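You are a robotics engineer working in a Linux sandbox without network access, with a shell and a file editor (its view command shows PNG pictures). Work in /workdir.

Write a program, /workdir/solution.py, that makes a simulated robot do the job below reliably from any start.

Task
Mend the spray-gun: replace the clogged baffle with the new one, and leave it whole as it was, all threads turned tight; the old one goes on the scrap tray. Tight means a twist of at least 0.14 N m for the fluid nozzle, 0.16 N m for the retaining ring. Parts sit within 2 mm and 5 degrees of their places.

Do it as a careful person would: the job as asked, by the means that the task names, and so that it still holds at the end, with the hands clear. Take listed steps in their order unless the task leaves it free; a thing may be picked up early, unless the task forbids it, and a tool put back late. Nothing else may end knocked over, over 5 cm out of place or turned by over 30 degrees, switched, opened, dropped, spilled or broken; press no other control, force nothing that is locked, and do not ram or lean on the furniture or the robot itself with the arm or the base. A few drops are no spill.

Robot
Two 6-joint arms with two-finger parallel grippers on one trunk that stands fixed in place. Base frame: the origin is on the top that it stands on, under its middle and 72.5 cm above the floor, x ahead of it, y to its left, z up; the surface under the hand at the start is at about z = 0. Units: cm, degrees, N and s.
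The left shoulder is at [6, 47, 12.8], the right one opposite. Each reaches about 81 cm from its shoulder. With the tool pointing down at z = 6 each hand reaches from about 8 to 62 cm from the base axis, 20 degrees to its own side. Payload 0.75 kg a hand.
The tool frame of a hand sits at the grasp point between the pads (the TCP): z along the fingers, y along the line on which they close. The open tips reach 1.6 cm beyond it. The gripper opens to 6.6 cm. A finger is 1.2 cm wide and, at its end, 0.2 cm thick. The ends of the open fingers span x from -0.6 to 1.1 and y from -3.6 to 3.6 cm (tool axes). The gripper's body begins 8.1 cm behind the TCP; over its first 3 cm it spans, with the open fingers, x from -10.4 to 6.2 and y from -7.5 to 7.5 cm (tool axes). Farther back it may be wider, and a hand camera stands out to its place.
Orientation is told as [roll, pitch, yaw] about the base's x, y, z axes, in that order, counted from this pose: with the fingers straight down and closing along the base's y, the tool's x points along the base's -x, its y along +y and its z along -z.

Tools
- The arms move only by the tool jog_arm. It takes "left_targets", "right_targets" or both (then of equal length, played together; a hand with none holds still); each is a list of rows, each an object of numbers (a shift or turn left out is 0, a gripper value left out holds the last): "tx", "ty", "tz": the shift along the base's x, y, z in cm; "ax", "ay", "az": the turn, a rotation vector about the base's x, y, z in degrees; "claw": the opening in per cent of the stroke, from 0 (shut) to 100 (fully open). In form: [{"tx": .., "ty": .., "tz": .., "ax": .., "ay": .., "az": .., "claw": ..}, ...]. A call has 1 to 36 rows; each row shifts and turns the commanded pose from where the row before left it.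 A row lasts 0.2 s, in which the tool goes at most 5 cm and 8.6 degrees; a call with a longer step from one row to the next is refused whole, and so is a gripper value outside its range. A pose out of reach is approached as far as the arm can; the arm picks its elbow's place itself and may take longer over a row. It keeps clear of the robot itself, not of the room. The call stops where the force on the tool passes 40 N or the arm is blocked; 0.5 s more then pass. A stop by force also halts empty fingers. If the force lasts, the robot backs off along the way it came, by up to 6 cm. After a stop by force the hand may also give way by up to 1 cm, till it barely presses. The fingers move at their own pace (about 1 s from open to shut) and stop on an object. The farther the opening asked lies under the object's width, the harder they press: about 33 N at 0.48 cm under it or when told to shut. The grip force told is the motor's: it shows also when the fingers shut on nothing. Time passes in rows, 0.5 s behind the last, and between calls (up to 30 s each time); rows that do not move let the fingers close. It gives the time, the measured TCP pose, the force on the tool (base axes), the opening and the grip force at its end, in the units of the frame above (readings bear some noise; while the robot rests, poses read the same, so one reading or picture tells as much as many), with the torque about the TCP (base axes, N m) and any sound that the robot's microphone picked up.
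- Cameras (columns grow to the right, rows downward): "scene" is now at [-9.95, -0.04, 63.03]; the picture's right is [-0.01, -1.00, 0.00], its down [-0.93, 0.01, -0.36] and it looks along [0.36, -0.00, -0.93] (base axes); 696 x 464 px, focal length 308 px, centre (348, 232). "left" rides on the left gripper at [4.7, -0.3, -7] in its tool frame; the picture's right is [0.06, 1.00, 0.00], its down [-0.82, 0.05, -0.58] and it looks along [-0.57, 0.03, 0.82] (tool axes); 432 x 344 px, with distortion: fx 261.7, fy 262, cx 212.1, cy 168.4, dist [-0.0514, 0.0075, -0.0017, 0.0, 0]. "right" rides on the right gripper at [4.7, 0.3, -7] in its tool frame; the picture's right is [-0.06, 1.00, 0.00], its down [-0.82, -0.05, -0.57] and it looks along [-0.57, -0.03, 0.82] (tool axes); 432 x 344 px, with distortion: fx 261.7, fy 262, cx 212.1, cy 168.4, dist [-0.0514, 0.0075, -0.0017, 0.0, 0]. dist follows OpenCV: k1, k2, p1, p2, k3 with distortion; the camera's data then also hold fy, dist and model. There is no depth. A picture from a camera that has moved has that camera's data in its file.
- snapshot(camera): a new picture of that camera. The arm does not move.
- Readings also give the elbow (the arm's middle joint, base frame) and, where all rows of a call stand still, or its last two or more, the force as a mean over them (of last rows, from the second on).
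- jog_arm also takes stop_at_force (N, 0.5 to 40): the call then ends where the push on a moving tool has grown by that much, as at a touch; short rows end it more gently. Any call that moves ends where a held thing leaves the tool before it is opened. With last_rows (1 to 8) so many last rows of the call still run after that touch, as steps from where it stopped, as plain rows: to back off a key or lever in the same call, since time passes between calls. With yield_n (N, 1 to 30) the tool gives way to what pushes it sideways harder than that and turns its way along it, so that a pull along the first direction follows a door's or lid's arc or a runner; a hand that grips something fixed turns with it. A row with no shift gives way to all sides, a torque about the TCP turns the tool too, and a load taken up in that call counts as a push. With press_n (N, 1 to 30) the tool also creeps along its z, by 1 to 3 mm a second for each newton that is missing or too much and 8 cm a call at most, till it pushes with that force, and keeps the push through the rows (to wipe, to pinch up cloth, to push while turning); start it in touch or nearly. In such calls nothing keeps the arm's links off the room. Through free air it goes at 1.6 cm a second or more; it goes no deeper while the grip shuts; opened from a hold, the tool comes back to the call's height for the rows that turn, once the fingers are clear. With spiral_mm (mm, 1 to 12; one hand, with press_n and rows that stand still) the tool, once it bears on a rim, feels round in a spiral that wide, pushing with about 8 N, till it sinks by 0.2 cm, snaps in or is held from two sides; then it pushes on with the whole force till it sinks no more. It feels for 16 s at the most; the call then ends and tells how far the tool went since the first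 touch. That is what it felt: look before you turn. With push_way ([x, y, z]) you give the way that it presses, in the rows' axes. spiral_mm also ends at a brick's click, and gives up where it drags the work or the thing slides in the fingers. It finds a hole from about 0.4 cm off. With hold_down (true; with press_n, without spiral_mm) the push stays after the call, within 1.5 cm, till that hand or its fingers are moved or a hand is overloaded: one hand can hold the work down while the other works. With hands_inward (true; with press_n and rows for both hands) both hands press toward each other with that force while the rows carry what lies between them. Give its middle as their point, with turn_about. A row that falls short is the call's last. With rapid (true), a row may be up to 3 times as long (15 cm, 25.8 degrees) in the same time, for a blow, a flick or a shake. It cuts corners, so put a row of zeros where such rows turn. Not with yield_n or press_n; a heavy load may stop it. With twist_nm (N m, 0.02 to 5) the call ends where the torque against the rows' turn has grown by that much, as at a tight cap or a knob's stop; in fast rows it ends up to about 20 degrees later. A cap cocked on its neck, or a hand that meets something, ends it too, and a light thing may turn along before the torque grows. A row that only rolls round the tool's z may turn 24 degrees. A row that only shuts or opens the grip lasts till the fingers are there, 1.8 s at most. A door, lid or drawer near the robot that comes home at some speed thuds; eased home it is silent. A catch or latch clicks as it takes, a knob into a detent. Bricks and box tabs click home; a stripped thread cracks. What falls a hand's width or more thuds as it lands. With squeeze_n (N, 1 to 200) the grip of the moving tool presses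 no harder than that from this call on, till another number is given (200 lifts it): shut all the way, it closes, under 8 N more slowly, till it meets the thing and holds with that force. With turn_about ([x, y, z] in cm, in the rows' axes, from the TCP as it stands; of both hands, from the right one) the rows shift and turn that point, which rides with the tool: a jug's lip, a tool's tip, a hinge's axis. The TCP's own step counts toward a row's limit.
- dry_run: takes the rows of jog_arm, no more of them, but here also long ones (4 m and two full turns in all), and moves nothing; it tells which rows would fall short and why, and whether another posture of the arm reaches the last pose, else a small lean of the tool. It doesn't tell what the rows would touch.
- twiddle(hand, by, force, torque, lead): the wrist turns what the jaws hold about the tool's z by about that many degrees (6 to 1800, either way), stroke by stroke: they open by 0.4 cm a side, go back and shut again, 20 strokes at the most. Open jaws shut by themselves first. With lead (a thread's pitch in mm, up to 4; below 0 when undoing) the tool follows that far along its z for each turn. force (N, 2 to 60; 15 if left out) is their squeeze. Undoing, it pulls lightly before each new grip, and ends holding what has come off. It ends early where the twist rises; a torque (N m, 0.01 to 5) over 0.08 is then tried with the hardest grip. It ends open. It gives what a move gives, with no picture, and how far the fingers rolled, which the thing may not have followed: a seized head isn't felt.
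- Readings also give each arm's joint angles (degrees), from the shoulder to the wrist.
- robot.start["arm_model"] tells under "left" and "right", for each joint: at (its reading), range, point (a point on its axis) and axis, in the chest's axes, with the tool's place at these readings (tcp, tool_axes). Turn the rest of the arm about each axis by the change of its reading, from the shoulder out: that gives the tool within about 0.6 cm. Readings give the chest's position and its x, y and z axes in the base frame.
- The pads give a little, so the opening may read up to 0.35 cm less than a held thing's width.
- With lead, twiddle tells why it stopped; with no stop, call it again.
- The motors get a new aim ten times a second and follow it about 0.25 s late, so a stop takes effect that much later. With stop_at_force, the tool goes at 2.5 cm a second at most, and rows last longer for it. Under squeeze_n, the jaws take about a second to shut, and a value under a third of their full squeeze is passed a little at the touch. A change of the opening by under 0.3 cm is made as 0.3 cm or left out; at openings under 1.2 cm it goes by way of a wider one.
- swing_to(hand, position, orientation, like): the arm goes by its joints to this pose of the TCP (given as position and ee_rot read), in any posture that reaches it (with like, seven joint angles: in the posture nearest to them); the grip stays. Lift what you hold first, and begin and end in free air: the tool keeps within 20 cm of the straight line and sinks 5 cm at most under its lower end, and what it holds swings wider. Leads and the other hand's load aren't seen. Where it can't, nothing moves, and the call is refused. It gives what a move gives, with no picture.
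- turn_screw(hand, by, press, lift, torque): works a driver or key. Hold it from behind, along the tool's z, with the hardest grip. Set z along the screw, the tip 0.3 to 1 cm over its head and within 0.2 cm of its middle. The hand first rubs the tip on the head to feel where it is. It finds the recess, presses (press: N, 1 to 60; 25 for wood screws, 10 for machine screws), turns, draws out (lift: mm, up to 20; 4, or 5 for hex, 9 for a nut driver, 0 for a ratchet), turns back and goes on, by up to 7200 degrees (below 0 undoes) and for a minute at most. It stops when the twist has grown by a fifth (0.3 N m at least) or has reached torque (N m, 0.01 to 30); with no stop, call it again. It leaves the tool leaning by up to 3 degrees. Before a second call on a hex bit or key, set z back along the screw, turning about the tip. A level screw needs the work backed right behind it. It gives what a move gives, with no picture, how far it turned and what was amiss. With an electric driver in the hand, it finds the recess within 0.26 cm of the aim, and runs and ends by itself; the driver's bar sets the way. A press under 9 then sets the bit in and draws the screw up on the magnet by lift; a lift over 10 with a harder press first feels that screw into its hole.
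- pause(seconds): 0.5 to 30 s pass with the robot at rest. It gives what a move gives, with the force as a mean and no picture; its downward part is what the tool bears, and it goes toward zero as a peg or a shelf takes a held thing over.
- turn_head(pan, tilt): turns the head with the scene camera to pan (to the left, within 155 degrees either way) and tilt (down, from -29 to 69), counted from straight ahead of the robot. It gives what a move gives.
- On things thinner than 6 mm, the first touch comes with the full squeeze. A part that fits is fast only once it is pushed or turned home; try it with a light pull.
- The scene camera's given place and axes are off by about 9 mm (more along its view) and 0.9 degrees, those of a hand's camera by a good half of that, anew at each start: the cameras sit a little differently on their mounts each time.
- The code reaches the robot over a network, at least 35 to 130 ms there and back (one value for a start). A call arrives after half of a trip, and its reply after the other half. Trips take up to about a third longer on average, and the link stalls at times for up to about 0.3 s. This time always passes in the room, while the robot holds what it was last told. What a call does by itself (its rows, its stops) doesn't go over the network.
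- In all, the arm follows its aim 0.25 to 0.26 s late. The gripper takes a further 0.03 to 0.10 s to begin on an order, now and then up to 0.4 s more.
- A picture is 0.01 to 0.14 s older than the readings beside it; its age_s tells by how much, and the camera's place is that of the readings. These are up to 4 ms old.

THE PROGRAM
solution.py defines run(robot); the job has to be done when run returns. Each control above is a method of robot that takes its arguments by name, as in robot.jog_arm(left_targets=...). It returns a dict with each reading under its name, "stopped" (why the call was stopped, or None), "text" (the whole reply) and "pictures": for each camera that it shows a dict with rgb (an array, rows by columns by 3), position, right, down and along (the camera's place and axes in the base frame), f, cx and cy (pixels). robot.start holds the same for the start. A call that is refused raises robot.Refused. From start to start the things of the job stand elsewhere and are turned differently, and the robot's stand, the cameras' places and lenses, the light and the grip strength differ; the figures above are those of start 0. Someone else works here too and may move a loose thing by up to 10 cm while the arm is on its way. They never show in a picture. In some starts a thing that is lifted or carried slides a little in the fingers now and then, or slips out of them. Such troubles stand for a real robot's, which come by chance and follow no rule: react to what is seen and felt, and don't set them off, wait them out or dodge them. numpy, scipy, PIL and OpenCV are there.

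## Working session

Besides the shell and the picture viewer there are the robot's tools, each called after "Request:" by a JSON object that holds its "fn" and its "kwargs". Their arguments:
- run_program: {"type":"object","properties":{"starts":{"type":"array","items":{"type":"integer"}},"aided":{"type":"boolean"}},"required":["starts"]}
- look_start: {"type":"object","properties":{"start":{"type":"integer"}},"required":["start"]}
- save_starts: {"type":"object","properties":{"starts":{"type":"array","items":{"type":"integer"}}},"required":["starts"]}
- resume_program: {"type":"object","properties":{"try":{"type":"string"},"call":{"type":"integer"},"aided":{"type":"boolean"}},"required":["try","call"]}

Start 0 reads:
time_s: 0.0
left_position: [34.34, 34.24, 31.99]
left_ee_rot: [0.2, 0.4, 0.0]
left_ft_force: [0.6, 0.0, 0.2]
left_torque: [0.03, 0.01, 0.01]
left_finger_gap: 6.6
left_grasp_force: 0.1
left_joint angles: [24.3, -6.5, 0.0, 79.6, 0.0, 107.3, 24.2]
left_elbow: [8.31, 46.0, 43.3]
right_position: [30.02, -46.99, 32.6]
right_ee_rot: [0.0, 0.4, -0.2]
right_ft_force: [0.0, 0.5, 0.4]
right_torque: [0.02, 0.03, 0.01]
right_finger_gap: 6.6
right_grasp_force: 0.0
right_joint angles: [0.0, -19.3, 0.0, 90.8, 0.0, 108.9, 0.1]
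right_elbow: [1.7, -46.99, 43.09]
chest position: [-0.0, -0.01, 12.82]
chest axes: [[1.0, 0.0, 0.0], [0.0, 1.0, 0.0], [0.0, 0.0, 1.0]]
head pan, tilt: [-0.4, 68.8]
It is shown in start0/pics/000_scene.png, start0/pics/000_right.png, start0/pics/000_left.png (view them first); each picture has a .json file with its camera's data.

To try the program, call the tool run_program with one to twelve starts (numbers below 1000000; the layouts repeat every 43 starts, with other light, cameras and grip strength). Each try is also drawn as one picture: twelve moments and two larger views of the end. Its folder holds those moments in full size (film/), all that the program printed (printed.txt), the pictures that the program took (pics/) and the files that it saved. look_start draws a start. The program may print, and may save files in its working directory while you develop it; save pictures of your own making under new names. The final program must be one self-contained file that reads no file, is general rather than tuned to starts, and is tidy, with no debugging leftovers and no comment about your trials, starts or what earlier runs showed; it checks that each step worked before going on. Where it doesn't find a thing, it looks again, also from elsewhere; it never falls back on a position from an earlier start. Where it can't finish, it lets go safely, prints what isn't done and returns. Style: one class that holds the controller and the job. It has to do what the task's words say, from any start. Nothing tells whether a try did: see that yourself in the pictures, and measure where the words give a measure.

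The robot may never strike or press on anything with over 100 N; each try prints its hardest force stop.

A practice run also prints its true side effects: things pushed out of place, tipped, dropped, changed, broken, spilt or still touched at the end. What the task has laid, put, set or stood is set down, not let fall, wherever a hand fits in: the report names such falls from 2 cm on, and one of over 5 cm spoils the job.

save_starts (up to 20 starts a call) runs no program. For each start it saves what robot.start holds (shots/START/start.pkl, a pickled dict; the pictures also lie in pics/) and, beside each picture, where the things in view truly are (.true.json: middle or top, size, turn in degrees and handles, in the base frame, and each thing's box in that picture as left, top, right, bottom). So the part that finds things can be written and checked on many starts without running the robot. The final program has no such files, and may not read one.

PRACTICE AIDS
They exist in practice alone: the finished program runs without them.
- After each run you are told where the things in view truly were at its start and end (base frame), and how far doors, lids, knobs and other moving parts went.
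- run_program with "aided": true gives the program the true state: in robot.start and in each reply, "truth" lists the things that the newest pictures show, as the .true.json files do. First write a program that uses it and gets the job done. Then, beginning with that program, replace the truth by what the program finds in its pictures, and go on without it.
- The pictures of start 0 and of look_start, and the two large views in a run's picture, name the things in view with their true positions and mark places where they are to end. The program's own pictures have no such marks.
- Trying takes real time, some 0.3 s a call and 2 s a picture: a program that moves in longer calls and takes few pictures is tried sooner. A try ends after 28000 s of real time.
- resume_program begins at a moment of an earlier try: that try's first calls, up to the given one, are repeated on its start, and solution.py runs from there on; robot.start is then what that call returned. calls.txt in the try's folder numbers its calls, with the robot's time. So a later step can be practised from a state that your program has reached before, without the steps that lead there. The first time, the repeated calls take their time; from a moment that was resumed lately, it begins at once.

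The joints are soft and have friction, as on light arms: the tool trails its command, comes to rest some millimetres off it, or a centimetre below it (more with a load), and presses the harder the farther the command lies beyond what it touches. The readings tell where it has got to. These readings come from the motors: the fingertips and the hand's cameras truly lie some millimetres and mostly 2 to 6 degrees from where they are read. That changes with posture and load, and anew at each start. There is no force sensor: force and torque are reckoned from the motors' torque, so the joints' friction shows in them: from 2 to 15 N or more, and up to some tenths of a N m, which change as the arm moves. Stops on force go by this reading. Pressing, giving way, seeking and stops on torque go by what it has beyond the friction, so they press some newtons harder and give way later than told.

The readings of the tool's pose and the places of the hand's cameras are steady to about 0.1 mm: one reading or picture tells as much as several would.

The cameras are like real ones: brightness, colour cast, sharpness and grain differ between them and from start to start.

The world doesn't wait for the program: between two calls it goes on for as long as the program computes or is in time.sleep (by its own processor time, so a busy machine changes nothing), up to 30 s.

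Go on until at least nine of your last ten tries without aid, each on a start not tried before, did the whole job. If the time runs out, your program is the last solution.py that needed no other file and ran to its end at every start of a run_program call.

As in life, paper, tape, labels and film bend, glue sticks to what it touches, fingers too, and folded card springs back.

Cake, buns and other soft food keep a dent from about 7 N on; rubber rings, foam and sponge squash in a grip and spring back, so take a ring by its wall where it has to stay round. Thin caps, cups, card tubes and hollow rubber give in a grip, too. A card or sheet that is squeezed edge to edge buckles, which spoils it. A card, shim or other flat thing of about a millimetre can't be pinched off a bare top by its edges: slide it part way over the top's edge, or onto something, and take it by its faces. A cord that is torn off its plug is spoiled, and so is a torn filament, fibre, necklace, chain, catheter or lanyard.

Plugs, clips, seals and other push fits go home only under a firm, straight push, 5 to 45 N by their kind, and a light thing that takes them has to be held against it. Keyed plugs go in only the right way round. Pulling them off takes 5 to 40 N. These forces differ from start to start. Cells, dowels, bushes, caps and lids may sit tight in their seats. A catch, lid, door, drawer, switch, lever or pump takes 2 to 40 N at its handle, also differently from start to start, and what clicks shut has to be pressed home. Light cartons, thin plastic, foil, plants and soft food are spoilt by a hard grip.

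```bash
cd /workdir; ls -laR . | head -50; cat start0/pics/*.json; nproc; free -g; python3 -V; pip list 2>/dev/null
```

```text
.:
total 16
drwxr-xr-x  4 agent agent 4096 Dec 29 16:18 .
drwxr-xr-x 22 root  root  4096 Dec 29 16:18 ..
drwxr-xr-x  2 agent agent 4096 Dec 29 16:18 pics
drwxr-xr-x  3 agent agent 4096 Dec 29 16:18 start0

./pics:
total 8
drwxr-xr-x 2 agent agent 4096 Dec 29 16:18 .
drwxr-xr-x 4 agent agent 4096 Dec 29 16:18 ..

./start0:
total 12
drwxr-xr-x 3 agent agent 4096 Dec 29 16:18 .
drwxr-xr-x 4 agent agent 4096 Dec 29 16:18 ..
drwxr-xr-x 2 agent agent 4096 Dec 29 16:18 pics

./start0/pics:
total 824
drwxr-xr-x 2 agent agent   4096 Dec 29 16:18 .
drwxr-xr-x 3 agent agent   4096 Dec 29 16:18 ..
-rw-r--r-- 1 agent agent    269 Jan  1  1970 000_left.json
-rw-r--r-- 1 agent agent 163505 Jan  1  1970 000_left.png
-rw-r--r-- 1 agent agent    272 Jan  1  1970 000_right.json
-rw-r--r-- 1 agent agent 210074 Jan  1  1970 000_right.png
-rw-r--r-- 1 agent agent    190 Jan  1  1970 000_scene.json
-rw-r--r-- 1 agent agent 443660 Jan  1  1970 000_scene.png
{"position": [29.58, 33.93, 39.0], "right": [-0.0578, 0.9983, 0.0043], "down": [0.8206, 0.045, 0.5697], "along": [0.5686, 0.0365, -0.8218], "f": 261.7, "cx": 212.1, "cy": 168.4, "fy": 262.0, "dist": [-0.0514, 0.0075, -0.0017, 0.0, 0], "model": "radial", "age_s": 0.048}{"position": [25.34, -46.73, 39.64], "right": [0.0635, 0.998, 0.0006], "down": [0.8209, -0.0525, 0.5687], "along": [0.5675, -0.0356, -0.8225], "f": 261.7, "cx": 212.1, "cy": 168.4, "fy": 262.0, "dist": [-0.0514, 0.0075, -0.0017, 0.0, 0], "model": "radial", "age_s": 0.038}{"position": [-9.95, -0.04, 63.03], "right": [-0.0061, -1.0, 0.0], "down": [-0.932, 0.0057, -0.3624], "along": [0.3624, -0.0022, -0.932], "f": 308.1, "cx": 348.0, "cy": 232.0, "age_s":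 0.03}2
               total        used        free      shared  buff/cache   available
Mem:               3           0           3           0           0           3
Swap:              0           0           0
Python 3.13.15
```

View /workdir/start0/pics/000_scene.png

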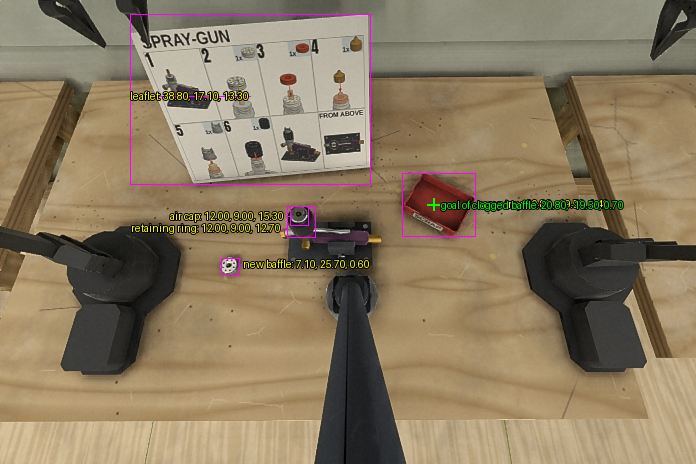

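View /workdir/start0/pics/000_right.png

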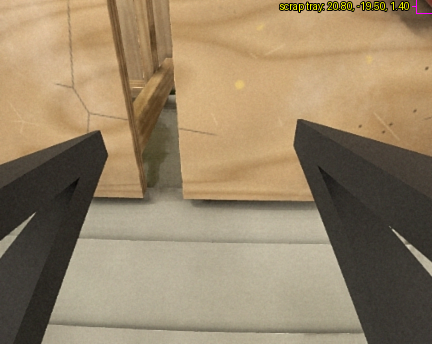

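View /workdir/start0/pics/000_left.png

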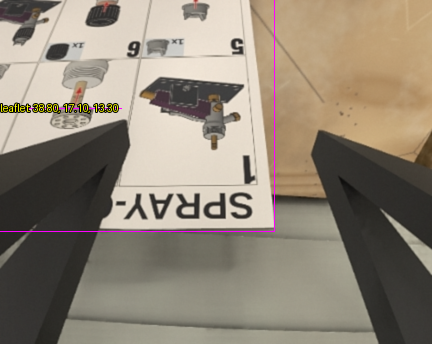

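Request:
{"fn": "save_starts", "kwargs": {"starts": [0,1,2,3,4,5,6,7,8,9,10,11,12,13,14,15,16,17,18,19]}}

```text
shots/0: start.pkl, pics/000_scene.true.json, pics/000_right.true.json, pics/000_left.true.json
shots/1: start.pkl, pics/000_scene.true.json, pics/000_right.true.json, pics/000_left.true.json
shots/2: start.pkl, pics/000_scene.true.json, pics/000_right.true.json, pics/000_left.true.json
shots/3: start.pkl, pics/000_scene.true.json, pics/000_right.true.json, pics/000_left.true.json
shots/4: start.pkl, pics/000_scene.true.json, pics/000_right.true.json, pics/000_left.true.json
shots/5: start.pkl, pics/000_scene.true.json, pics/000_right.true.json, pics/000_left.true.json
shots/6: start.pkl, pics/000_scene.true.json, pics/000_right.true.json, pics/000_left.true.json
shots/7: start.pkl, pics/000_scene.true.json, pics/000_right.true.json, pics/000_left.true.json
shots/8: start.pkl, pics/000_scene.true.json, pics/000_right.true.json, pics/000_left.true.json
shots/9: start.pkl, pics/000_scene.true.json, pics/000_right.true.json, pics/000_left.true.json
shots/10: start.pkl, pics/000_scene.true.json, pics/000_right.true.json, pics/000_left.true.json
shots/11: start.pkl, pics/000_scene.true.json, pics/000_right.true.json, pics/000_left.true.json
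shots/12: start.pkl, pics/000_scene.true.json, pics/000_right.true.json, pics/000_left.true.json
shots/13: start.pkl, pics/000_scene.true.json, pics/000_right.true.json, pics/000_left.true.json
shots/14: start.pkl, pics/000_scene.true.json, pics/000_right.true.json, pics/000_left.true.json
shots/15: start.pkl, pics/000_scene.true.json, pics/000_right.true.json, pics/000_left.true.json
shots/16: start.pkl, pics/000_scene.true.json, pics/000_right.true.json, pics/000_left.true.json
shots/17: start.pkl, pics/000_scene.true.json, pics/000_right.true.json, pics/000_left.true.json
shots/18: start.pkl, pics/000_scene.true.json, pics/000_right.true.json, pics/000_left.true.json
shots/19: start.pkl, pics/000_scene.true.json, pics/000_right.true.json, pics/000_left.true.json
```

Request:
{"fn": "look_start", "kwargs": {"start": 1}}

```text
time_s: 0.0
left_position: [30.08, 47.03, 32.62]
left_ee_rot: [0.0, 0.4, -0.1]
left_ft_force: [0.1, -0.3, -0.2]
left_torque: [-0.02, 0.01, 0.0]
left_finger_gap: 6.6
left_grasp_force: 0.0
left_joint angles: [-0.1, -19.2, 0.0, 90.8, 0.0, 108.9, -0.3]
left_elbow: [1.81, 47.02, 43.12]
right_position: [31.36, -35.61, 31.99]
right_ee_rot: [-0.3, 0.4, 0.0]
right_ft_force: [-0.8, 0.2, -0.2]
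right_torque: [-0.04, -0.04, -0.03]
right_finger_gap: 6.6
right_grasp_force: 0.1
right_joint angles: [24.3, -12.6, 0.0, 85.9, -0.1, 107.2, 24.1]
right_elbow: [5.31, -47.31, 43.39]
chest position: [-0.0, 0.01, 12.81]
chest axes: [[1.0, -0.0004, 0.0], [0.0004, 1.0, 0.0], [0.0, 0.0, 1.0]]
head pan, tilt: [-21.0, 68.8]
pictures: runs/002_start1/pics/000_scene.png, runs/002_start1/pics/000_right.png, runs/002_start1/pics/000_left.png
```

```bash
cd /workdir; cat shots/0/pics/000_scene.true.json; echo; cat shots/1/pics/000_scene.true.json; echo; python3 -c "
import pickle,pprint
d=pickle.load(open('shots/0/start.pkl','rb'))
for k,v in d.items():
    if k=='pictures':
        for c,p in v.items(): print(c,{a:(b if a!='rgb' else b.shape) for a,b in p.items()})
    else: print(k,':',v)
"; python3 -c "import cv2,scipy,numpy;print(cv2.__version__,scipy.__version__,numpy.__version__)"; python3 -c "import torch"; python3 -c "import mujoco"; python3 -c "import sklearn"; python3 -c "import matplotlib"; which gcc g++ cc
```

```text
{"time_s": 0.0, "things": [{"name": "new baffle", "centre": [7.1, 25.7, 0.6], "size": [3.4, 3.4, 1.2], "yaw": 157.0, "tilt": 0, "foot_top_z": [0.0, 1.2], "box": [221, 258, 239, 274]}, {"name": "air cap", "centre": [12.0, 9.0, 15.3], "size": [3.5, 3.5, 3.0], "yaw": -90.0, "tilt": 0, "foot_top_z": [13.8, 16.8], "box": [290, 206, 308, 225]}, {"name": "retaining ring", "centre": [12.0, 9.0, 12.7], "size": [4.8, 4.8, 3.8], "yaw": -90.0, "tilt": 0, "foot_top_z": [10.8, 14.7], "box": [287, 206, 315, 237]}, {"name": "scrap tray", "centre": [20.8, -19.5, 1.4], "size": [13.0, 10.0, 2.8], "yaw": -122.0, "tilt": 0, "foot_top_z": [0.0, 2.8], "box": [402, 173, 475, 236]}, {"name": "leaflet", "centre": [38.8, 17.1, 13.3], "size": [42.0, 19.3, 26.5], "yaw": -84.0, "tilt":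 0, "foot_top_z": [0.0, 26.5], "box": [130, 14, 370, 184]}]}
{"time_s": 0.0, "things": [{"name": "new baffle", "centre": [21.4, -4.4, 0.6], "size": [3.4, 3.4, 1.2], "yaw": -42.0, "tilt": 0, "foot_top_z": [0.0, 1.2], "box": [296, 202, 312, 217]}, {"name": "air cap", "centre": [12.0, 4.0, 15.3], "size": [3.5, 3.5, 3.0], "yaw": -90.0, "tilt": 0, "foot_top_z": [13.8, 16.8], "box": [253, 226, 273, 245]}, {"name": "retaining ring", "centre": [12.0, 4.0, 12.7], "size": [4.8, 4.8, 3.8], "yaw": -90.0, "tilt": 0, "foot_top_z": [10.8, 14.7], "box": [250, 225, 282, 257]}, {"name": "scrap tray", "centre": [4.2, -21.0, 1.4], "size": [13.0, 10.0, 2.8], "yaw": -138.0, "tilt": 0, "foot_top_z": [0.0, 2.8], "box": [368, 218, 444, 287]}, {"name": "leaflet", "centre": [40.6, -0.7, 13.3], "size": [42.0, 19.3, 26.5], "yaw": -85.0, "tilt": 0, "foot_top_z": [0.0, 26.5], "box": [92, 0, 361, 214]}]}
stopped : None
text : time_s: 0.0
left_position: [34.34, 34.24, 31.99]
left_ee_rot: [0.2, 0.4, 0.0]
left_ft_force: [0.6, 0.0, 0.2]
left_torque: [0.03, 0.01, 0.01]
left_finger_gap: 6.6
left_grasp_force: 0.1
left_joint angles: [24.3, -6.5, 0.0, 79.6, 0.0, 107.3, 24.2]
left_elbow: [8.31, 46.0, 43.3]
right_position: [30.02, -46.99, 32.6]
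right_ee_rot: [0.0, 0.4, -0.2]
right_ft_force: [0.0, 0.5, 0.4]
right_torque: [0.02, 0.03, 0.01]
right_finger_gap: 6.6
right_grasp_force: 0.0
right_joint angles: [0.0, -19.3, 0.0, 90.8, 0.0, 108.9, 0.1]
right_elbow: [1.7, -46.99, 43.09]
chest position: [-0.0, -0.01, 12.82]
chest axes: [[1.0, 0.0, 0.0], [0.0, 1.0, 0.0], [0.0, 0.0, 1.0]]
head pan, tilt: [-0.4, 68.8]
time_s : 0.0
left_position : [34.34, 34.24, 31.99]
left_ee_rot : [0.2, 0.4, 0.0]
left_ft_force : [0.6, 0.0, 0.2]
left_torque : [0.03, 0.01, 0.01]
left_finger_gap : 6.6
left_grasp_force : 0.1
left_joint angles : [24.3, -6.5, 0.0, 79.6, 0.0, 107.3, 24.2]
left_elbow : [8.31, 46.0, 43.3]
right_position : [30.02, -46.99, 32.6]
right_ee_rot : [0.0, 0.4, -0.2]
right_ft_force : [0.0, 0.5, 0.4]
right_torque : [0.02, 0.03, 0.01]
right_finger_gap : 6.6
right_grasp_force : 0.0
right_joint angles : [0.0, -19.3, 0.0, 90.8, 0.0, 108.9, 0.1]
right_elbow : [1.7, -46.99, 43.09]
chest position : [-0.0, -0.01, 12.82]
chest axes : [[1.0, 0.0, 0.0], [0.0, 1.0, 0.0], [0.0, 0.0, 1.0]]
head pan, tilt : [-0.4, 68.8]
scene {'position': array([-9.950e+00, -4.000e-02,  6.303e+01]), 'right': array([-0.0061, -1.    ,  0.    ]), 'down': array([-0.932 ,  0.0057, -0.3624]), 'along': array([ 0.3624, -0.0022, -0.932 ]), 'f': 308.1, 'cx': 348.0, 'cy': 232.0, 'age_s': 0.03, 'rgb': (464, 696, 3)}
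right {'position': array([ 25.34, -46.73,  39.64]), 'right': array([6.35e-02, 9.98e-01, 6.00e-04]), 'down': array([ 0.8209, -0.0525,  0.5687]), 'along': array([ 0.5675, -0.0356, -0.8225]), 'f': 261.7, 'cx': 212.1, 'cy': 168.4, 'fy': 262.0, 'dist': array([-0.0514,  0.0075, -0.0017,  0.    ,  0.    ]), 'model': 'radial', 'age_s': 0.038, 'rgb': (344, 432, 3)}
left {'position': array([29.58, 33.93, 39.  ]), 'right': array([-0.0578,  0.9983,  0.0043]), 'down': array([0.8206, 0.045 , 0.5697]), 'along': array([ 0.5686,  0.0365, -0.8218]), 'f': 261.7, 'cx': 212.1, 'cy': 168.4, 'fy': 262.0, 'dist': array([-0.0514,  0.0075, -0.0017,  0.    ,  0.    ]), 'model': 'radial', 'age_s': 0.048, 'rgb': (344, 432, 3)}
arm_model : {'left': {'at': [24.27, -6.47, 0.01, 79.63, 0.01, 107.32, 24.19], 'range': [[-175.0, 175.0], [-104.0, 70.0], [0.0, 0.0], [2.0, 178.0], [-175.0, 175.0], [-105.0, 126.0], [-175.0, 175.0]], 'point': [[6.0, 47.0, -4.8], [6.0, 47.0, 0.0], [6.0, 47.0, 0.0], [8.31, 45.96, 30.48], [25.76, 38.09, 36.28], [34.49, 34.16, 39.18], [34.41, 34.19, 28.7]], 'axis': [[0.0, 0.0, -1.0], [0.411, 0.9116, 0.0], [0.0, 0.0, 0.0], [0.411, 0.9116, 0.0], [-0.8725, 0.3934, -0.2897], [0.4111, 0.9116, -0.0002], [0.0077, -0.0032, 1.0]], 'slides': [False, False, False, False, False, False, False], 'tcp': [34.34, 34.22, 19.2], 'tool_axes': [[-1.0, 0.0007, 0.0069], [0.0007, 1.0, 0.0032], [-0.0069, 0.0032, -1.0]]}, 'right': {'at': [0.0, -19.26, 0.0, 90.81, 0.02, 108.94, 0.13], 'range': [[-175.0, 175.0], [-104.0, 70.0], [0.0, 0.0], [2.0, 178.0], [-175.0, 175.0], [-105.0, 126.0], [-175.0, 175.0]], 'point': [[6.0, -47.0, -4.8], [6.0, -47.0, 0.0], [6.0, -47.0, 0.0], [1.73, -47.0, 30.29], [20.7, -47.0, 36.62], [30.19, -47.0, 39.78], [30.1, -46.99, 29.31]], 'axis': [[0.0, 0.0, 1.0], [-0.0001, 1.0, 0.0], [0.0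, 0.0, 0.0], [-0.0001, 1.0, 0.0], [0.9486, 0.0001, 0.3164], [-0.0002, 1.0, 0.0004], [-0.0086, 0.0004, -1.0]], 'slides': [False, False, False, False, False, False, False], 'tcp': [30.02, -46.99, 19.81], 'tool_axes': [[-1.0, 0.0029, 0.0078], [0.0029, 1.0, 0.0003], [-0.0078, 0.0004, -1.0]]}}
4.12.0 1.16.1 2.3.5Traceback (most recent call last):
  File "<string>", line 1, in <module>
    import torch
ModuleNotFoundError: No module named 'torch'
Traceback (most recent call last):
  File "<string>", line 1, in <module>
    import sklearn
ModuleNotFoundError: No module named 'sklearn'
Traceback (most recent call last):
  File "<string>", line 1, in <module>
    import matplotlib
ModuleNotFoundError: No module named 'matplotlib'
which: no gcc in (/usr/local/sbin:/usr/local/bin:/usr/sbin:/usr/bin:/sbin:/bin)
which: no g++ in (/usr/local/sbin:/usr/local/bin:/usr/sbin:/usr/bin:/sbin:/bin)
which: no cc in (/usr/local/sbin:/usr/local/bin:/usr/sbin:/usr/bin:/sbin:/bin)
```

View /workdir/runs/002_start1/pics/000_scene.png

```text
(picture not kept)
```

```bash
cd /workdir; mkdir -p tmp; cat > tools.py <<'E'
import pickle,json,numpy as np,cv2
from PIL import Image
def load(s): return pickle.load(open(f'/workdir/shots/{s}/start.pkl','rb'))
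def truth(s): return {t['name']:t for t in json.load(open(f'/workdir/shots/{s}/pics/000_scene.true.json'))['things']}
def sheet(ims,cols,path):
    h=max(i.shape[0] for i in ims);w=max(i.shape[1] for i in ims)
    rows=(len(ims)+cols-1)//cols
    o=np.zeros((rows*h,cols*w,3),np.uint8)
    for k,i in enumerate(ims): o[k//cols*h:k//cols*h+i.shape[0],k%cols*w:k%cols*w+i.shape[1]]=i
    Image.fromarray(o).save(path)
def zoom(im,box,z): 
    return cv2.resize(im[box[1]:box[3],box[0]:box[2]],None,fx=z,fy=z,interpolation=cv2.INTER_CUBIC)
E
python3 -c "
from tools import *
for s in range(20):
    t=truth(s);d=load(s)
    print(s,d['head pan, tilt'],d['left_position'],d['right_position'],d['pictures']['scene']['position'])
    for k,v in t.items(): print('    ',k,v['centre'],v['size'],v['yaw'],v['foot_top_z'])
sheet([load(s)['pictures']['scene']['rgb'] for s in range(0,9)],3,'tmp/a.png')
sheet([load(s)['pictures']['scene']['rgb'] for s in range(9,18)],3,'tmp/b.png')
Image.fromarray(zoom(load(0)['pictures']['scene']['rgb'],(120,0,400,300),4)).save('tmp/c.png')
"
```

```text
0 [-0.4, 68.8] [34.34, 34.24, 31.99] [30.02, -46.99, 32.6] [-9.950e+00 -4.000e-02  6.303e+01]
     new baffle [7.1, 25.7, 0.6] [3.4, 3.4, 1.2] 157.0 [0.0, 1.2]
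     air cap [12.0, 9.0, 15.3] [3.5, 3.5, 3.0] -90.0 [13.8, 16.8]
     retaining ring [12.0, 9.0, 12.7] [4.8, 4.8, 3.8] -90.0 [10.8, 14.7]
     scrap tray [20.8, -19.5, 1.4] [13.0, 10.0, 2.8] -122.0 [0.0, 2.8]
     leaflet [38.8, 17.1, 13.3] [42.0, 19.3, 26.5] -84.0 [0.0, 26.5]
1 [-21.0, 68.8] [30.08, 47.03, 32.62] [31.36, -35.61, 31.99] [-10.35  -2.16  63.03]
     new baffle [21.4, -4.4, 0.6] [3.4, 3.4, 1.2] -42.0 [0.0, 1.2]
     air cap [12.0, 4.0, 15.3] [3.5, 3.5, 3.0] -90.0 [13.8, 16.8]
     retaining ring [12.0, 4.0, 12.7] [4.8, 4.8, 3.8] -90.0 [10.8, 14.7]
     scrap tray [4.2, -21.0, 1.4] [13.0, 10.0, 2.8] -138.0 [0.0, 2.8]
     leaflet [40.6, -0.7, 13.3] [42.0, 19.3, 26.5] -85.0 [0.0, 26.5]
2 [13.8, 68.8] [27.98, 31.2, 32.02] [30.06, -46.96, 32.59] [-10.12   1.44  63.03]
     new baffle [3.4, 28.2, 0.6] [3.4, 3.4, 1.2] -171.0 [0.0, 1.2]
     air cap [12.0, 9.0, 15.3] [3.5, 3.5, 3.0] -90.0 [13.8, 16.8]
     retaining ring [12.0, 9.0, 12.7] [4.8, 4.8, 3.8] -90.0 [10.8, 14.7]
     scrap tray [4.9, -14.2, 1.4] [13.0, 10.0, 2.8] 151.0 [0.0, 2.8]
     leaflet [34.1, 2.0, 13.3] [42.0, 19.3, 26.5] -103.0 [0.0, 26.5]
3 [-6.4, 62.3] [28.05, 21.69, 31.96] [30.07, -46.99, 32.59] [-9.06 -0.78 63.76]
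     new baffle [18.0, 19.1, 0.6] [3.4, 3.4, 1.2] -115.0 [0.0, 1.2]
     air cap [12.0, 9.0, 15.3] [3.5, 3.5, 3.0] -90.0 [13.8, 16.8]
     fluid nozzle [12.0, 9.0, 14.8] [2.2, 2.2, 2.1] -90.0 [13.8, 15.9]
     retaining ring [12.0, 9.0, 12.7] [4.8, 4.8, 3.8] -90.0 [10.8, 14.7]
     scrap tray [13.4, -15.5, 1.4] [13.0, 10.0, 2.8] -32.0 [0.0, 2.8]
     leaflet [43.2, 5.2, 13.3] [42.0, 19.3, 26.5] -83.0 [0.0, 26.5]
4 [0.1, 67.8] [30.92, 17.41, 31.96] [30.04, -46.97, 32.64] [-9.790e+00  1.000e-02  6.313e+01]
     new baffle [15.2, 19.6, 0.6] [3.4, 3.4, 1.2] 141.0 [0.0, 1.2]
     air cap [22.0, 9.0, 15.3] [3.5, 3.5, 3.0] -90.0 [13.8, 16.8]
     retaining ring [22.0, 9.0, 12.7] [4.8, 4.8, 3.8] -90.0 [10.8, 14.7]
     scrap tray [23.4, -20.7, 1.4] [13.0, 10.0, 2.8] -59.0 [0.0, 2.8]
     leaflet [51.1, -2.6, 13.3] [42.0, 19.3, 26.5] -102.0 [0.0, 26.5]
5 [8.9, 60.8] [28.78, 20.73, 31.96] [30.05, -47.02, 32.6] [-8.89  1.12 63.95]
     new baffle [25.4, 15.9, 0.6] [3.4, 3.4, 1.2] -89.0 [0.0, 1.2]
     air cap [12.0, 9.0, 15.3] [3.5, 3.5, 3.0] -90.0 [13.8, 16.8]
     retaining ring [12.0, 9.0, 12.7] [4.8, 4.8, 3.8] -90.0 [10.8, 14.7]
     scrap tray [9.7, -19.0, 1.4] [13.0, 10.0, 2.8] 95.0 [0.0, 2.8]
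     leaflet [43.5, 10.2, 13.3] [42.0, 19.3, 26.5] -76.0 [0.0, 26.5]
6 [-16.4, 68.8] [30.87, 17.45, 31.86] [27.26, -9.94, 31.83] [-10.19  -1.7   63.03]
     new baffle [26.8, 19.7, 0.6] [3.4, 3.4, 1.2] 67.0 [0.0, 1.2]
     air cap [27.0, 4.0, 15.3] [3.5, 3.5, 3.0] -90.0 [13.8, 16.8]
     fluid nozzle [27.0, 4.0, 14.8] [2.2, 2.2, 2.1] -90.0 [13.8, 15.9]
     retaining ring [27.0, 4.0, 12.7] [4.8, 4.8, 3.8] -90.0 [10.8, 14.7]
     scrap tray [14.2, -15.5, 1.4] [13.0, 10.0, 2.8] 65.0 [0.0, 2.8]
     leaflet [48.7, -8.3, 13.3] [42.0, 19.3, 26.5] -83.0 [0.0, 26.5]
7 [-5.9, 67.6] [31.1, 28.06, 34.51] [30.05, -47.02, 32.61] [-9.81 -0.64 63.14]
     new baffle [15.5, 31.8, 0.6] [3.4, 3.4, 1.2] 57.0 [0.0, 1.2]
     air cap [12.0, 9.0, 15.3] [3.5, 3.5, 3.0] -90.0 [13.8, 16.8]
     fluid nozzle [12.0, 9.0, 14.8] [2.2, 2.2, 2.1] -90.0 [13.8, 15.9]
     retaining ring [12.0, 9.0, 12.7] [4.8, 4.8, 3.8] -90.0 [10.8, 14.7]
     scrap tray [7.0, -25.6, 1.4] [13.0, 10.0, 2.8] 58.0 [0.0, 2.8]
     leaflet [35.6, 8.9, 13.3] [42.0, 19.3, 26.5] -91.0 [0.0, 26.5]
8 [-4.2, 61.1] [31.12, 16.98, 31.95] [26.94, -10.93, 31.88] [-8.87 -0.51 63.91]
     new baffle [3.1, 12.7, 0.6] [3.4, 3.4, 1.2] 98.0 [0.0, 1.2]
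     air cap [12.0, 9.0, 15.3] [3.5, 3.5, 3.0] -90.0 [13.8, 16.8]
     retaining ring [12.0, 9.0, 12.7] [4.8, 4.8, 3.8] -90.0 [10.8, 14.7]
     scrap tray [15.3, -22.5, 1.4] [13.0, 10.0, 2.8] 34.0 [0.0, 2.8]
     leaflet [33.9, 17.1, 13.3] [42.0, 19.3, 26.5] -69.0 [0.0, 26.5]
9 [-8.1, 62.0] [29.71, 19.3, 31.92] [30.04, -46.97, 32.65] [-9.04 -0.99 63.8 ]
     new baffle [28.3, 25.6, 0.6] [3.4, 3.4, 1.2] 179.0 [0.0, 1.2]
     air cap [12.0, 9.0, 15.3] [3.5, 3.5, 3.0] -90.0 [13.8, 16.8]
     fluid nozzle [12.0, 9.0, 14.8] [2.2, 2.2, 2.1] -90.0 [13.8, 15.9]
     retaining ring [12.0, 9.0, 12.7] [4.8, 4.8, 3.8] -90.0 [10.8, 14.7]
     scrap tray [23.3, -19.9, 1.4] [13.0, 10.0, 2.8] 1.0 [0.0, 2.8]
     leaflet [45.8, 3.6, 13.3] [42.0, 19.3, 26.5] -94.0 [0.0, 26.5]
10 [-17.4, 60.2] [30.85, 17.47, 31.91] [27.95, -7.79, 31.76] [-9.06 -2.17 64.03]
     new baffle [10.1, 14.1, 0.6] [3.4, 3.4, 1.2] 98.0 [0.0, 1.2]
     air cap [22.0, 9.0, 15.3] [3.5, 3.5, 3.0] -90.0 [13.8, 16.8]
     retaining ring [22.0, 9.0, 12.7] [4.8, 4.8, 3.8] -90.0 [10.8, 14.7]
     scrap tray [20.6, -18.1, 1.4] [13.0, 10.0, 2.8] 61.0 [0.0, 2.8]
     leaflet [53.3, 11.1, 13.3] [42.0, 19.3, 26.5] -83.0 [0.0, 26.5]
11 [-0.1, 66.5] [29.79, 19.19, 31.89] [27.86, -8.13, 31.82] [-9.62 -0.   63.27]
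     new baffle [11.5, 12.3, 0.6] [3.4, 3.4, 1.2] 74.0 [0.0, 1.2]
     air cap [22.0, 9.0, 15.3] [3.5, 3.5, 3.0] -90.0 [13.8, 16.8]
     retaining ring [22.0, 9.0, 12.7] [4.8, 4.8, 3.8] -90.0 [10.8, 14.7]
     scrap tray [8.8, -14.1, 1.4] [13.0, 10.0, 2.8] 9.0 [0.0, 2.8]
     leaflet [55.2, 11.7, 13.3] [42.0, 19.3, 26.5] -89.0 [0.0, 26.5]
12 [-6.9, 51.0] [29.82, 19.23, 31.89] [30.06, -47.02, 32.67] [-7.65 -1.   65.28]
     new baffle [30.0, 23.5, 0.6] [3.4, 3.4, 1.2] 52.0 [0.0, 1.2]
     air cap [27.0, 9.0, 15.3] [3.5, 3.5, 3.0] -90.0 [13.8, 16.8]
     fluid nozzle [27.0, 9.0, 14.8] [2.2, 2.2, 2.1] -90.0 [13.8, 15.9]
     retaining ring [27.0, 9.0, 12.7] [4.8, 4.8, 3.8] -90.0 [10.8, 14.7]
     scrap tray [32.1, -15.6, 1.4] [13.0, 10.0, 2.8] -40.0 [0.0, 2.8]
     leaflet [62.0, 15.2, 13.3] [42.0, 19.3, 26.5] -93.0 [0.0, 26.5]
13 [-28.9, 58.2] [27.38, 9.85, 31.82] [26.91, -10.87, 31.82] [-9.39 -3.64 64.28]
     new baffle [23.1, 16.9, 0.6] [3.4, 3.4, 1.2] 180.0 [0.0, 1.2]
     air cap [22.0, 4.0, 15.3] [3.5, 3.5, 3.0] -90.0 [13.8, 16.8]
     retaining ring [22.0, 4.0, 12.7] [4.8, 4.8, 3.8] -90.0 [10.8, 14.7]
     scrap tray [10.9, -20.6, 1.4] [13.0, 10.0, 2.8] 144.0 [0.0, 2.8]
     leaflet [45.2, -3.0, 13.3] [42.0, 19.3, 26.5] -95.0 [0.0, 26.5]
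14 [-0.4, 63.5] [25.75, 13.3, 31.91] [27.38, -9.64, 31.82] [-9.180e+00 -5.000e-02  6.362e+01]
     new baffle [11.6, 26.6, 0.6] [3.4, 3.4, 1.2] 162.0 [0.0, 1.2]
     air cap [22.0, 4.0, 15.3] [3.5, 3.5, 3.0] -90.0 [13.8, 16.8]
     fluid nozzle [22.0, 4.0, 14.8] [2.2, 2.2, 2.1] -90.0 [13.8, 15.9]
     retaining ring [22.0, 4.0, 12.7] [4.8, 4.8, 3.8] -90.0 [10.8, 14.7]
     scrap tray [19.9, -20.9, 1.4] [13.0, 10.0, 2.8] 139.0 [0.0, 2.8]
     leaflet [55.8, 16.2, 13.3] [42.0, 19.3, 26.5] -86.0 [0.0, 26.5]
15 [4.3, 68.8] [30.5, 18.18, 34.63] [27.63, -8.98, 31.81] [-9.96  0.46 63.03]
     new baffle [21.4, 27.3, 0.6] [3.4, 3.4, 1.2] -35.0 [0.0, 1.2]
     air cap [17.0, 4.0, 15.3] [3.5, 3.5, 3.0] -90.0 [13.8, 16.8]
     retaining ring [17.0, 4.0, 12.7] [4.8, 4.8, 3.8] -90.0 [10.8, 14.7]
     scrap tray [26.2, -22.2, 1.4] [13.0, 10.0, 2.8] 52.0 [0.0, 2.8]
     leaflet [39.5, 12.7, 13.3] [42.0, 19.3, 26.5] -95.0 [0.0, 26.5]
16 [0.2, 63.9] [26.19, 12.57, 31.88] [26.73, -11.31, 31.83] [-9.240e+00  4.000e-02  6.357e+01]
     new baffle [14.7, 23.3, 0.6] [3.4, 3.4, 1.2] 88.0 [0.0, 1.2]
     air cap [12.0, 4.0, 15.3] [3.5, 3.5, 3.0] -90.0 [13.8, 16.8]
     retaining ring [12.0, 4.0, 12.7] [4.8, 4.8, 3.8] -90.0 [10.8, 14.7]
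     scrap tray [9.1, -25.2, 1.4] [13.0, 10.0, 2.8] 96.0 [0.0, 2.8]
     leaflet [41.6, 13.8, 13.3] [42.0, 19.3, 26.5] -94.0 [0.0, 26.5]
17 [-16.0, 62.6] [25.59, 13.8, 31.85] [27.87, -8.21, 31.77] [-9.33 -1.91 63.72]
     new baffle [22.3, 26.9, 0.6] [3.4, 3.4, 1.2] -168.0 [0.0, 1.2]
     air cap [22.0, 4.0, 15.3] [3.5, 3.5, 3.0] -90.0 [13.8, 16.8]
     fluid nozzle [22.0, 4.0, 14.8] [2.2, 2.2, 2.1] -90.0 [13.8, 15.9]
     retaining ring [22.0, 4.0, 12.7] [4.8, 4.8, 3.8] -90.0 [10.8, 14.7]
     scrap tray [14.8, -23.2, 1.4] [13.0, 10.0, 2.8] 40.0 [0.0, 2.8]
     leaflet [51.0, -7.2, 13.3] [42.0, 19.3, 26.5] -94.0 [0.0, 26.5]
18 [9.9, 46.5] [27.66, 8.83, 31.82] [30.91, -17.47, 31.87] [-7.24  1.53 65.97]
     new baffle [33.5, 13.2, 0.6] [3.4, 3.4, 1.2] 95.0 [0.0, 1.2]
     air cap [27.0, 4.0, 15.3] [3.5, 3.5, 3.0] -90.0 [13.8, 16.8]
     fluid nozzle [27.0, 4.0, 14.8] [2.2, 2.2, 2.1] -90.0 [13.8, 15.9]
     retaining ring [27.0, 4.0, 12.7] [4.8, 4.8, 3.8] -90.0 [10.8, 14.7]
     scrap tray [34.5, -20.8, 1.4] [13.0, 10.0, 2.8] 142.0 [0.0, 2.8]
     leaflet [58.4, 12.3, 13.3] [42.0, 19.3, 26.5] -81.0 [0.0, 26.5]
19 [-22.4, 68.8] [31.67, 27.48, 31.95] [30.06, -47.0, 32.6] [-10.4   -2.3   63.03]
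     new baffle [12.0, 22.0, 0.6] [3.4, 3.4, 1.2] -32.0 [0.0, 1.2]
     air cap [12.0, 9.0, 15.3] [3.5, 3.5, 3.0] -90.0 [13.8, 16.8]
     retaining ring [12.0, 9.0, 12.7] [4.8, 4.8, 3.8] -90.0 [10.8, 14.7]
     scrap tray [8.8, -23.6, 1.4] [13.0, 10.0, 2.8] 160.0 [0.0, 2.8]
     leaflet [33.2, 7.2, 13.3] [42.0, 19.3, 26.5] -78.0 [0.0, 26.5]
```

View /workdir/tmp/a.png

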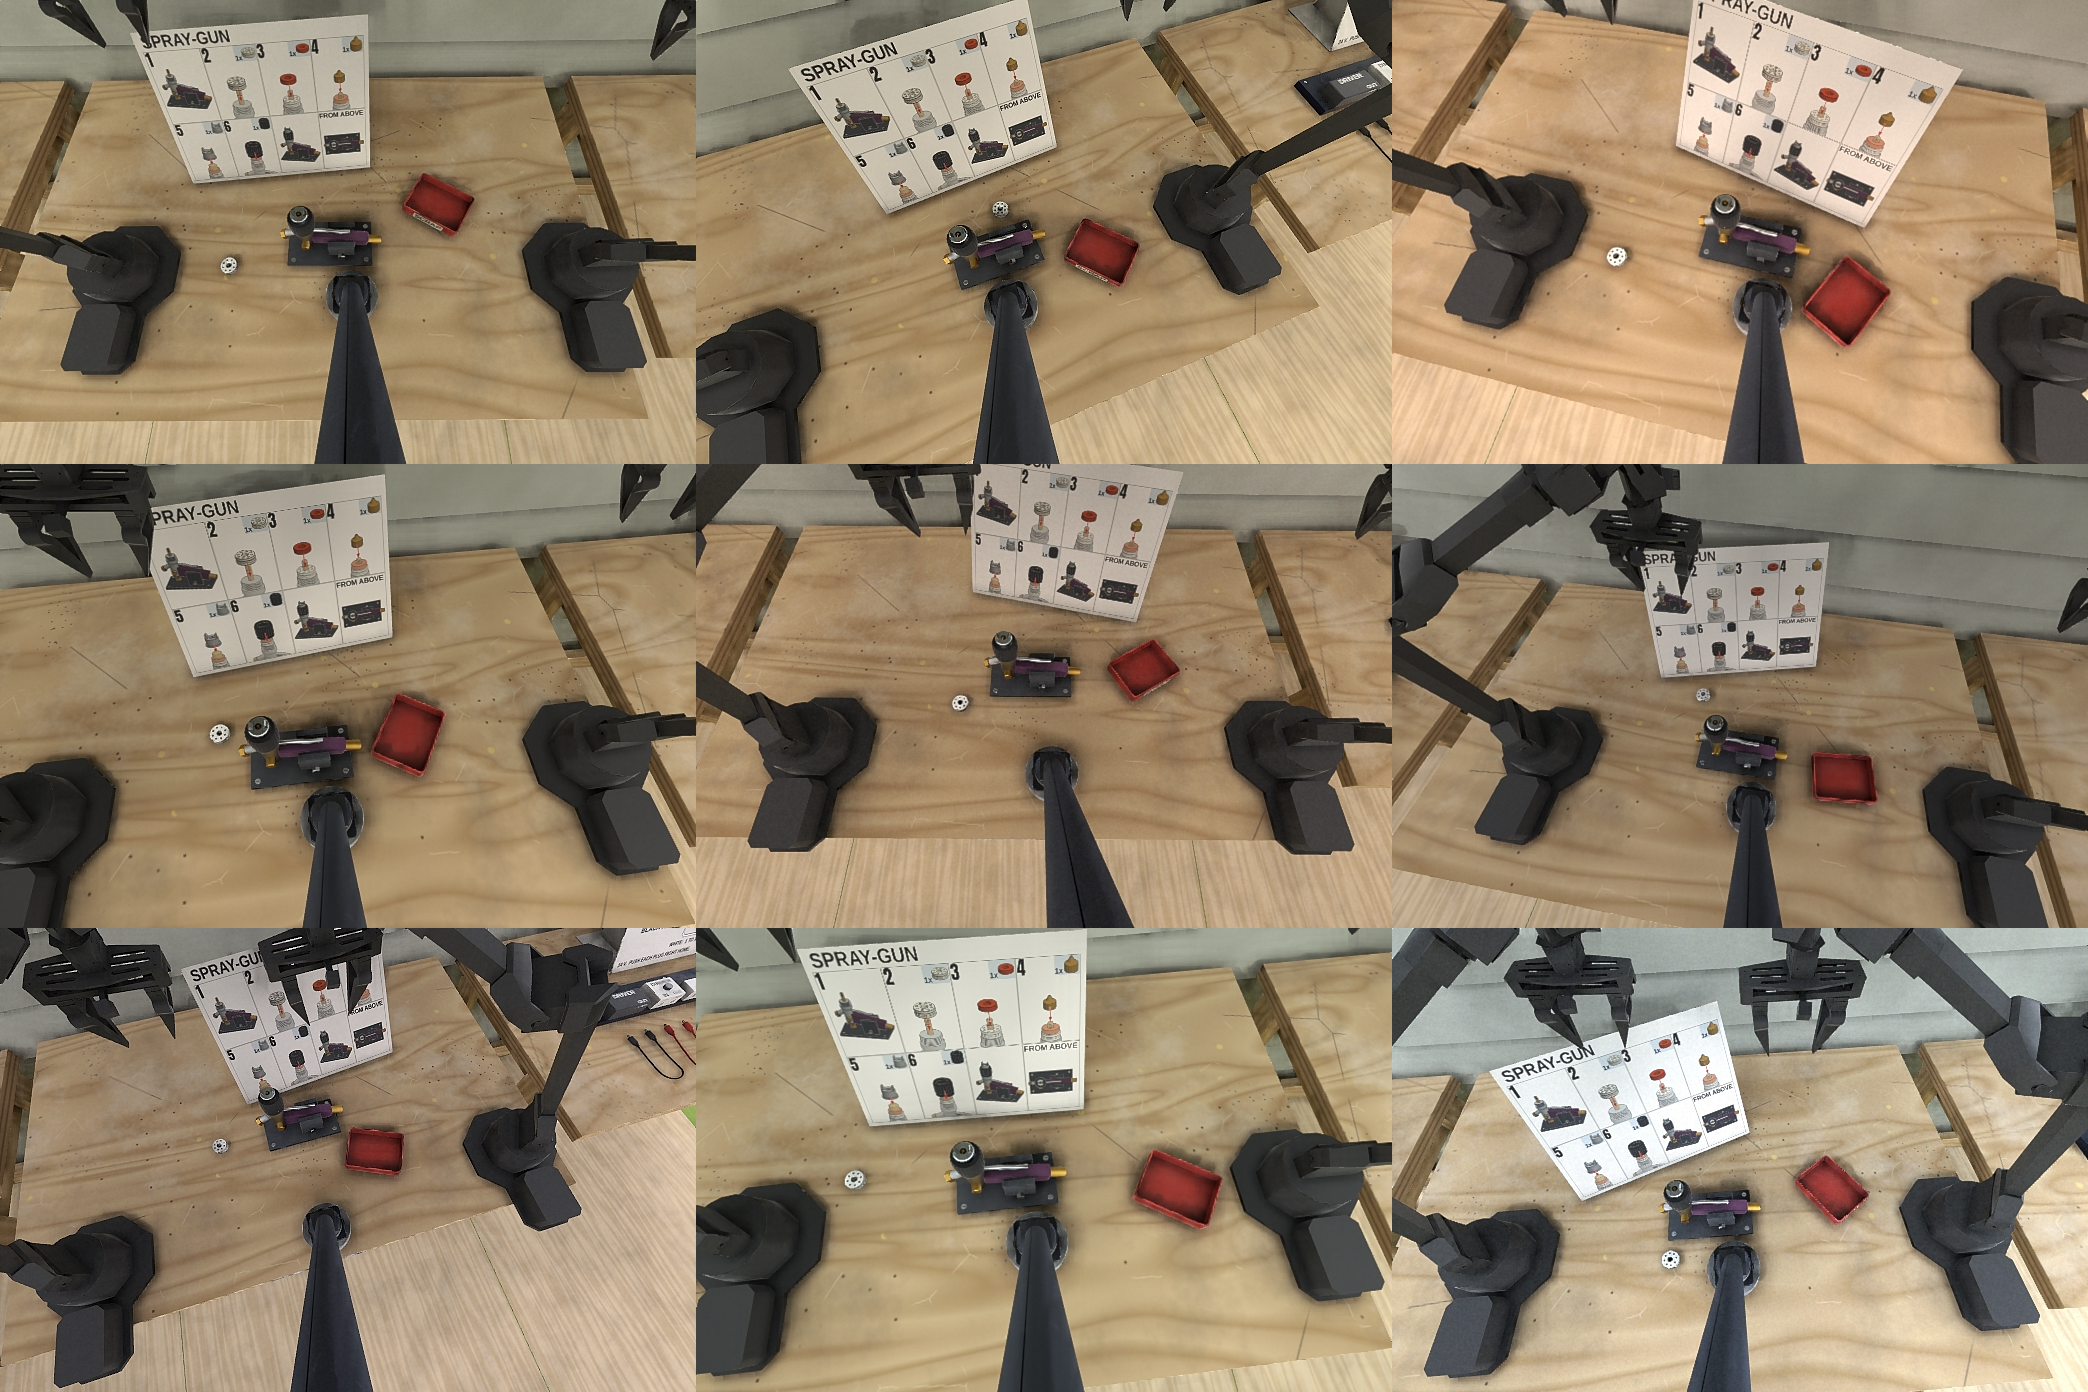

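View /workdir/tmp/c.png

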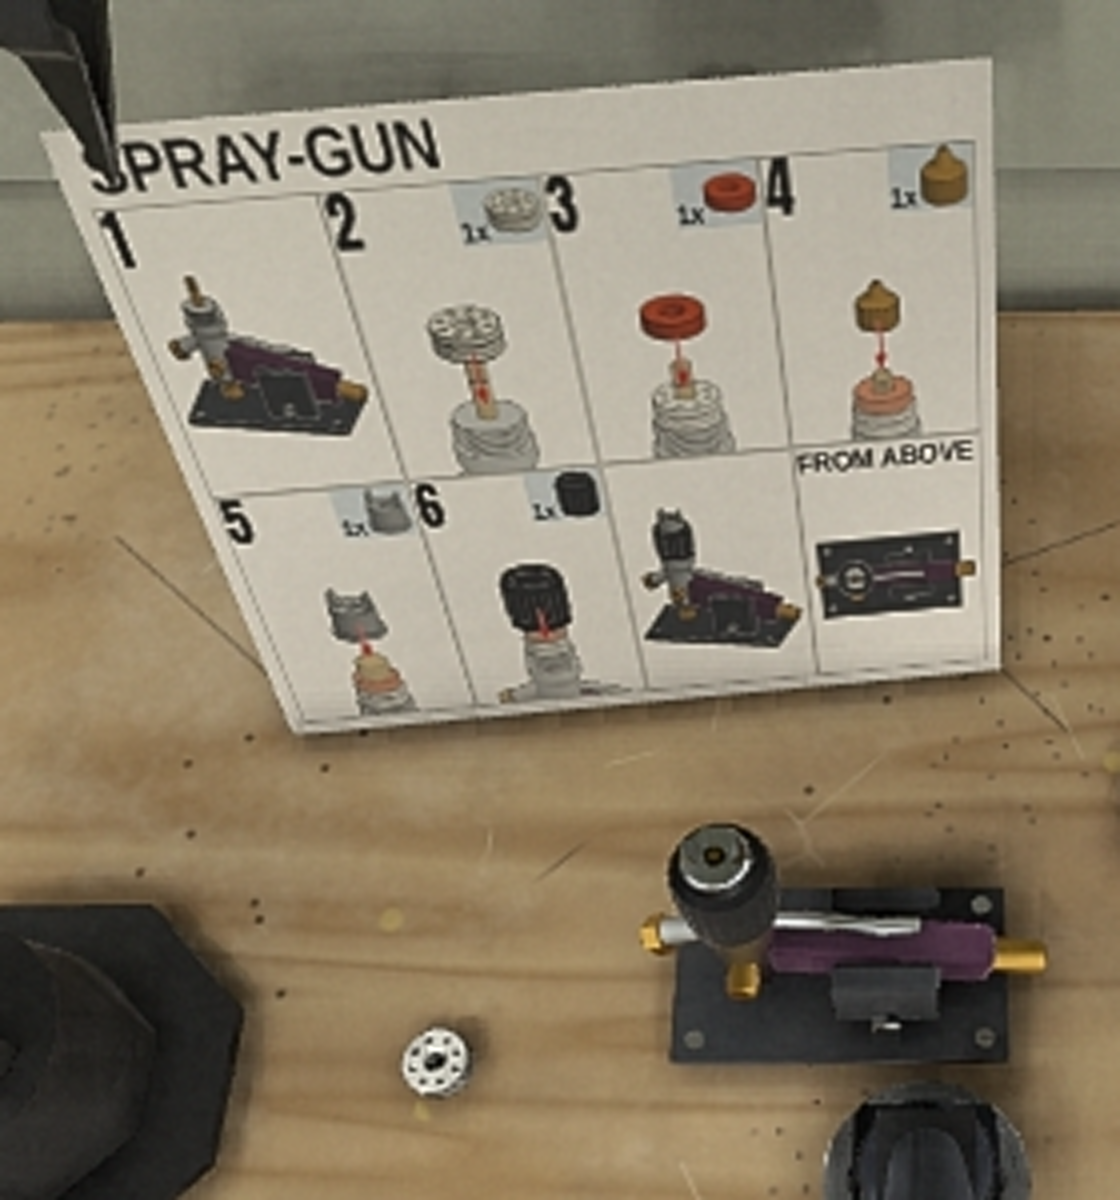

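```bash
cd /workdir; cat > base.py <<'E'
import numpy as np, cv2, pickle
from scipy.spatial.transform import Rotation as Rot
R0=np.diag([-1.,1,-1])
def rpy(r,p,y): return Rot.from_euler('xyz',[r,p,y],degrees=True).as_matrix()@R0
class Dev:
    def __init__(s,robot):
        s.r=robot; s.last=robot.start; s.n=0; s.log=[]
        s.cmd={h:s.pose(h) for h in('left','right')}
    def pose(s,h): return np.array(s.last[h+'_position']), rpy(*s.last[h+'_ee_rot'])
    def call(s,name,**k):
        o=getattr(s.r,name)(**k); s.n+=1
        if 'left_position' in o: s.last=o
        s.log.append((name,k,o))
        return o
    def show(s,h,tag=''):
        o=s.last
        print(s.n,tag,'t',o['time_s'],'p',o[h+'_position'],'cmd',np.round(s.cmd[h][0],2),'r',o[h+'_ee_rot'],'F',o[h+'_ft_force'],'T',o[h+'_torque'],'gap',o[h+'_finger_gap'],o[h+'_grasp_force'],'q',o[h+'_joint angles'],o['stopped'])
    def go(s,h,p=None,R=None,claw=None,step=3.,rs=7.,tail=0,**k):
        p0,Rc=s.cmd[h]
        p=p0 if p is None else np.array(p,float); R=Rc if R is None else R
        d=p-p0; w=Rot.from_matrix(R@Rc.T).as_rotvec(degrees=True)
        n=int(max(1,np.ceil(np.linalg.norm(d)/step),np.ceil(np.linalg.norm(w)/rs)))
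        row=dict(zip(('tx','ty','tz','ax','ay','az'),map(float,np.r_[d,w]/n)))
        if claw is not None: row['claw']=claw
        rows=[row]*n+[{'tx':0.}]*tail
        for i in range(0,len(rows),36): o=s.call('jog_arm',**{h+'_targets':rows[i:i+36]},**k)
        s.cmd[h]=(p,R)
        if o['stopped']: s.cmd[h]=s.pose(h)
        return o
    def snap(s,c):
        return s.call('snapshot',camera=c)['pictures'][c]
    def save(s):
        pickle.dump([(n,k,dict(o)) for n,k,o in s.log],open('log.pkl','wb'))
E
cat > e1.py <<'E'
def run(robot):
    d=Dev(robot)
    try:
        T={t['name']:t for t in robot.start['truth']} if isinstance(robot.start['truth'],list) else robot.start['truth']
        print(robot.start['truth'])
        g=np.array([12.,9.,0])
        o=d.go('left',[27,17,30]); d.show('left'); print(o.keys(),o['pictures'].keys()); print(o['text'])
        o=d.go('left',[27,12,22],rpy(0,-20,0)); d.show('left')
        o=d.go('left',[27,24,22],rpy(0,-20,0)); d.show('left')
        o=d.go('left',[16,14,27],rpy(0,0,-70)); d.show('left')
        o=d.go('left',[12,9,22],rpy(0,0,-70)); d.show('left')
        o=d.go('left',[12,9,19],rpy(0,0,-70)); d.show('left')
        o=d.snap('left'); print(d.log[-1][2]['text'])
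        d.snap('scene')
        o=d.go('left',[12,9,19],rpy(0,0,-130)); d.show('left')
        o=d.go('left',[12,9,19],rpy(0,0,-180)); d.show('left')
        o=d.go('left',[12,9,22],rpy(0,0,-90)); d.show('left')
        o=d.go('left',[12,17,22],rpy(0,0,-90)); d.show('left')
        o=d.go('left',[12,17,14],rpy(0,0,-90)); d.show('left')
        o=d.go('left',[12,20,10],rpy(0,-20,-90)); d.show('left')
        d.snap('scene')
    finally: d.save()
E
cat base.py e1.py > solution.py
```

```text
(no output)
```

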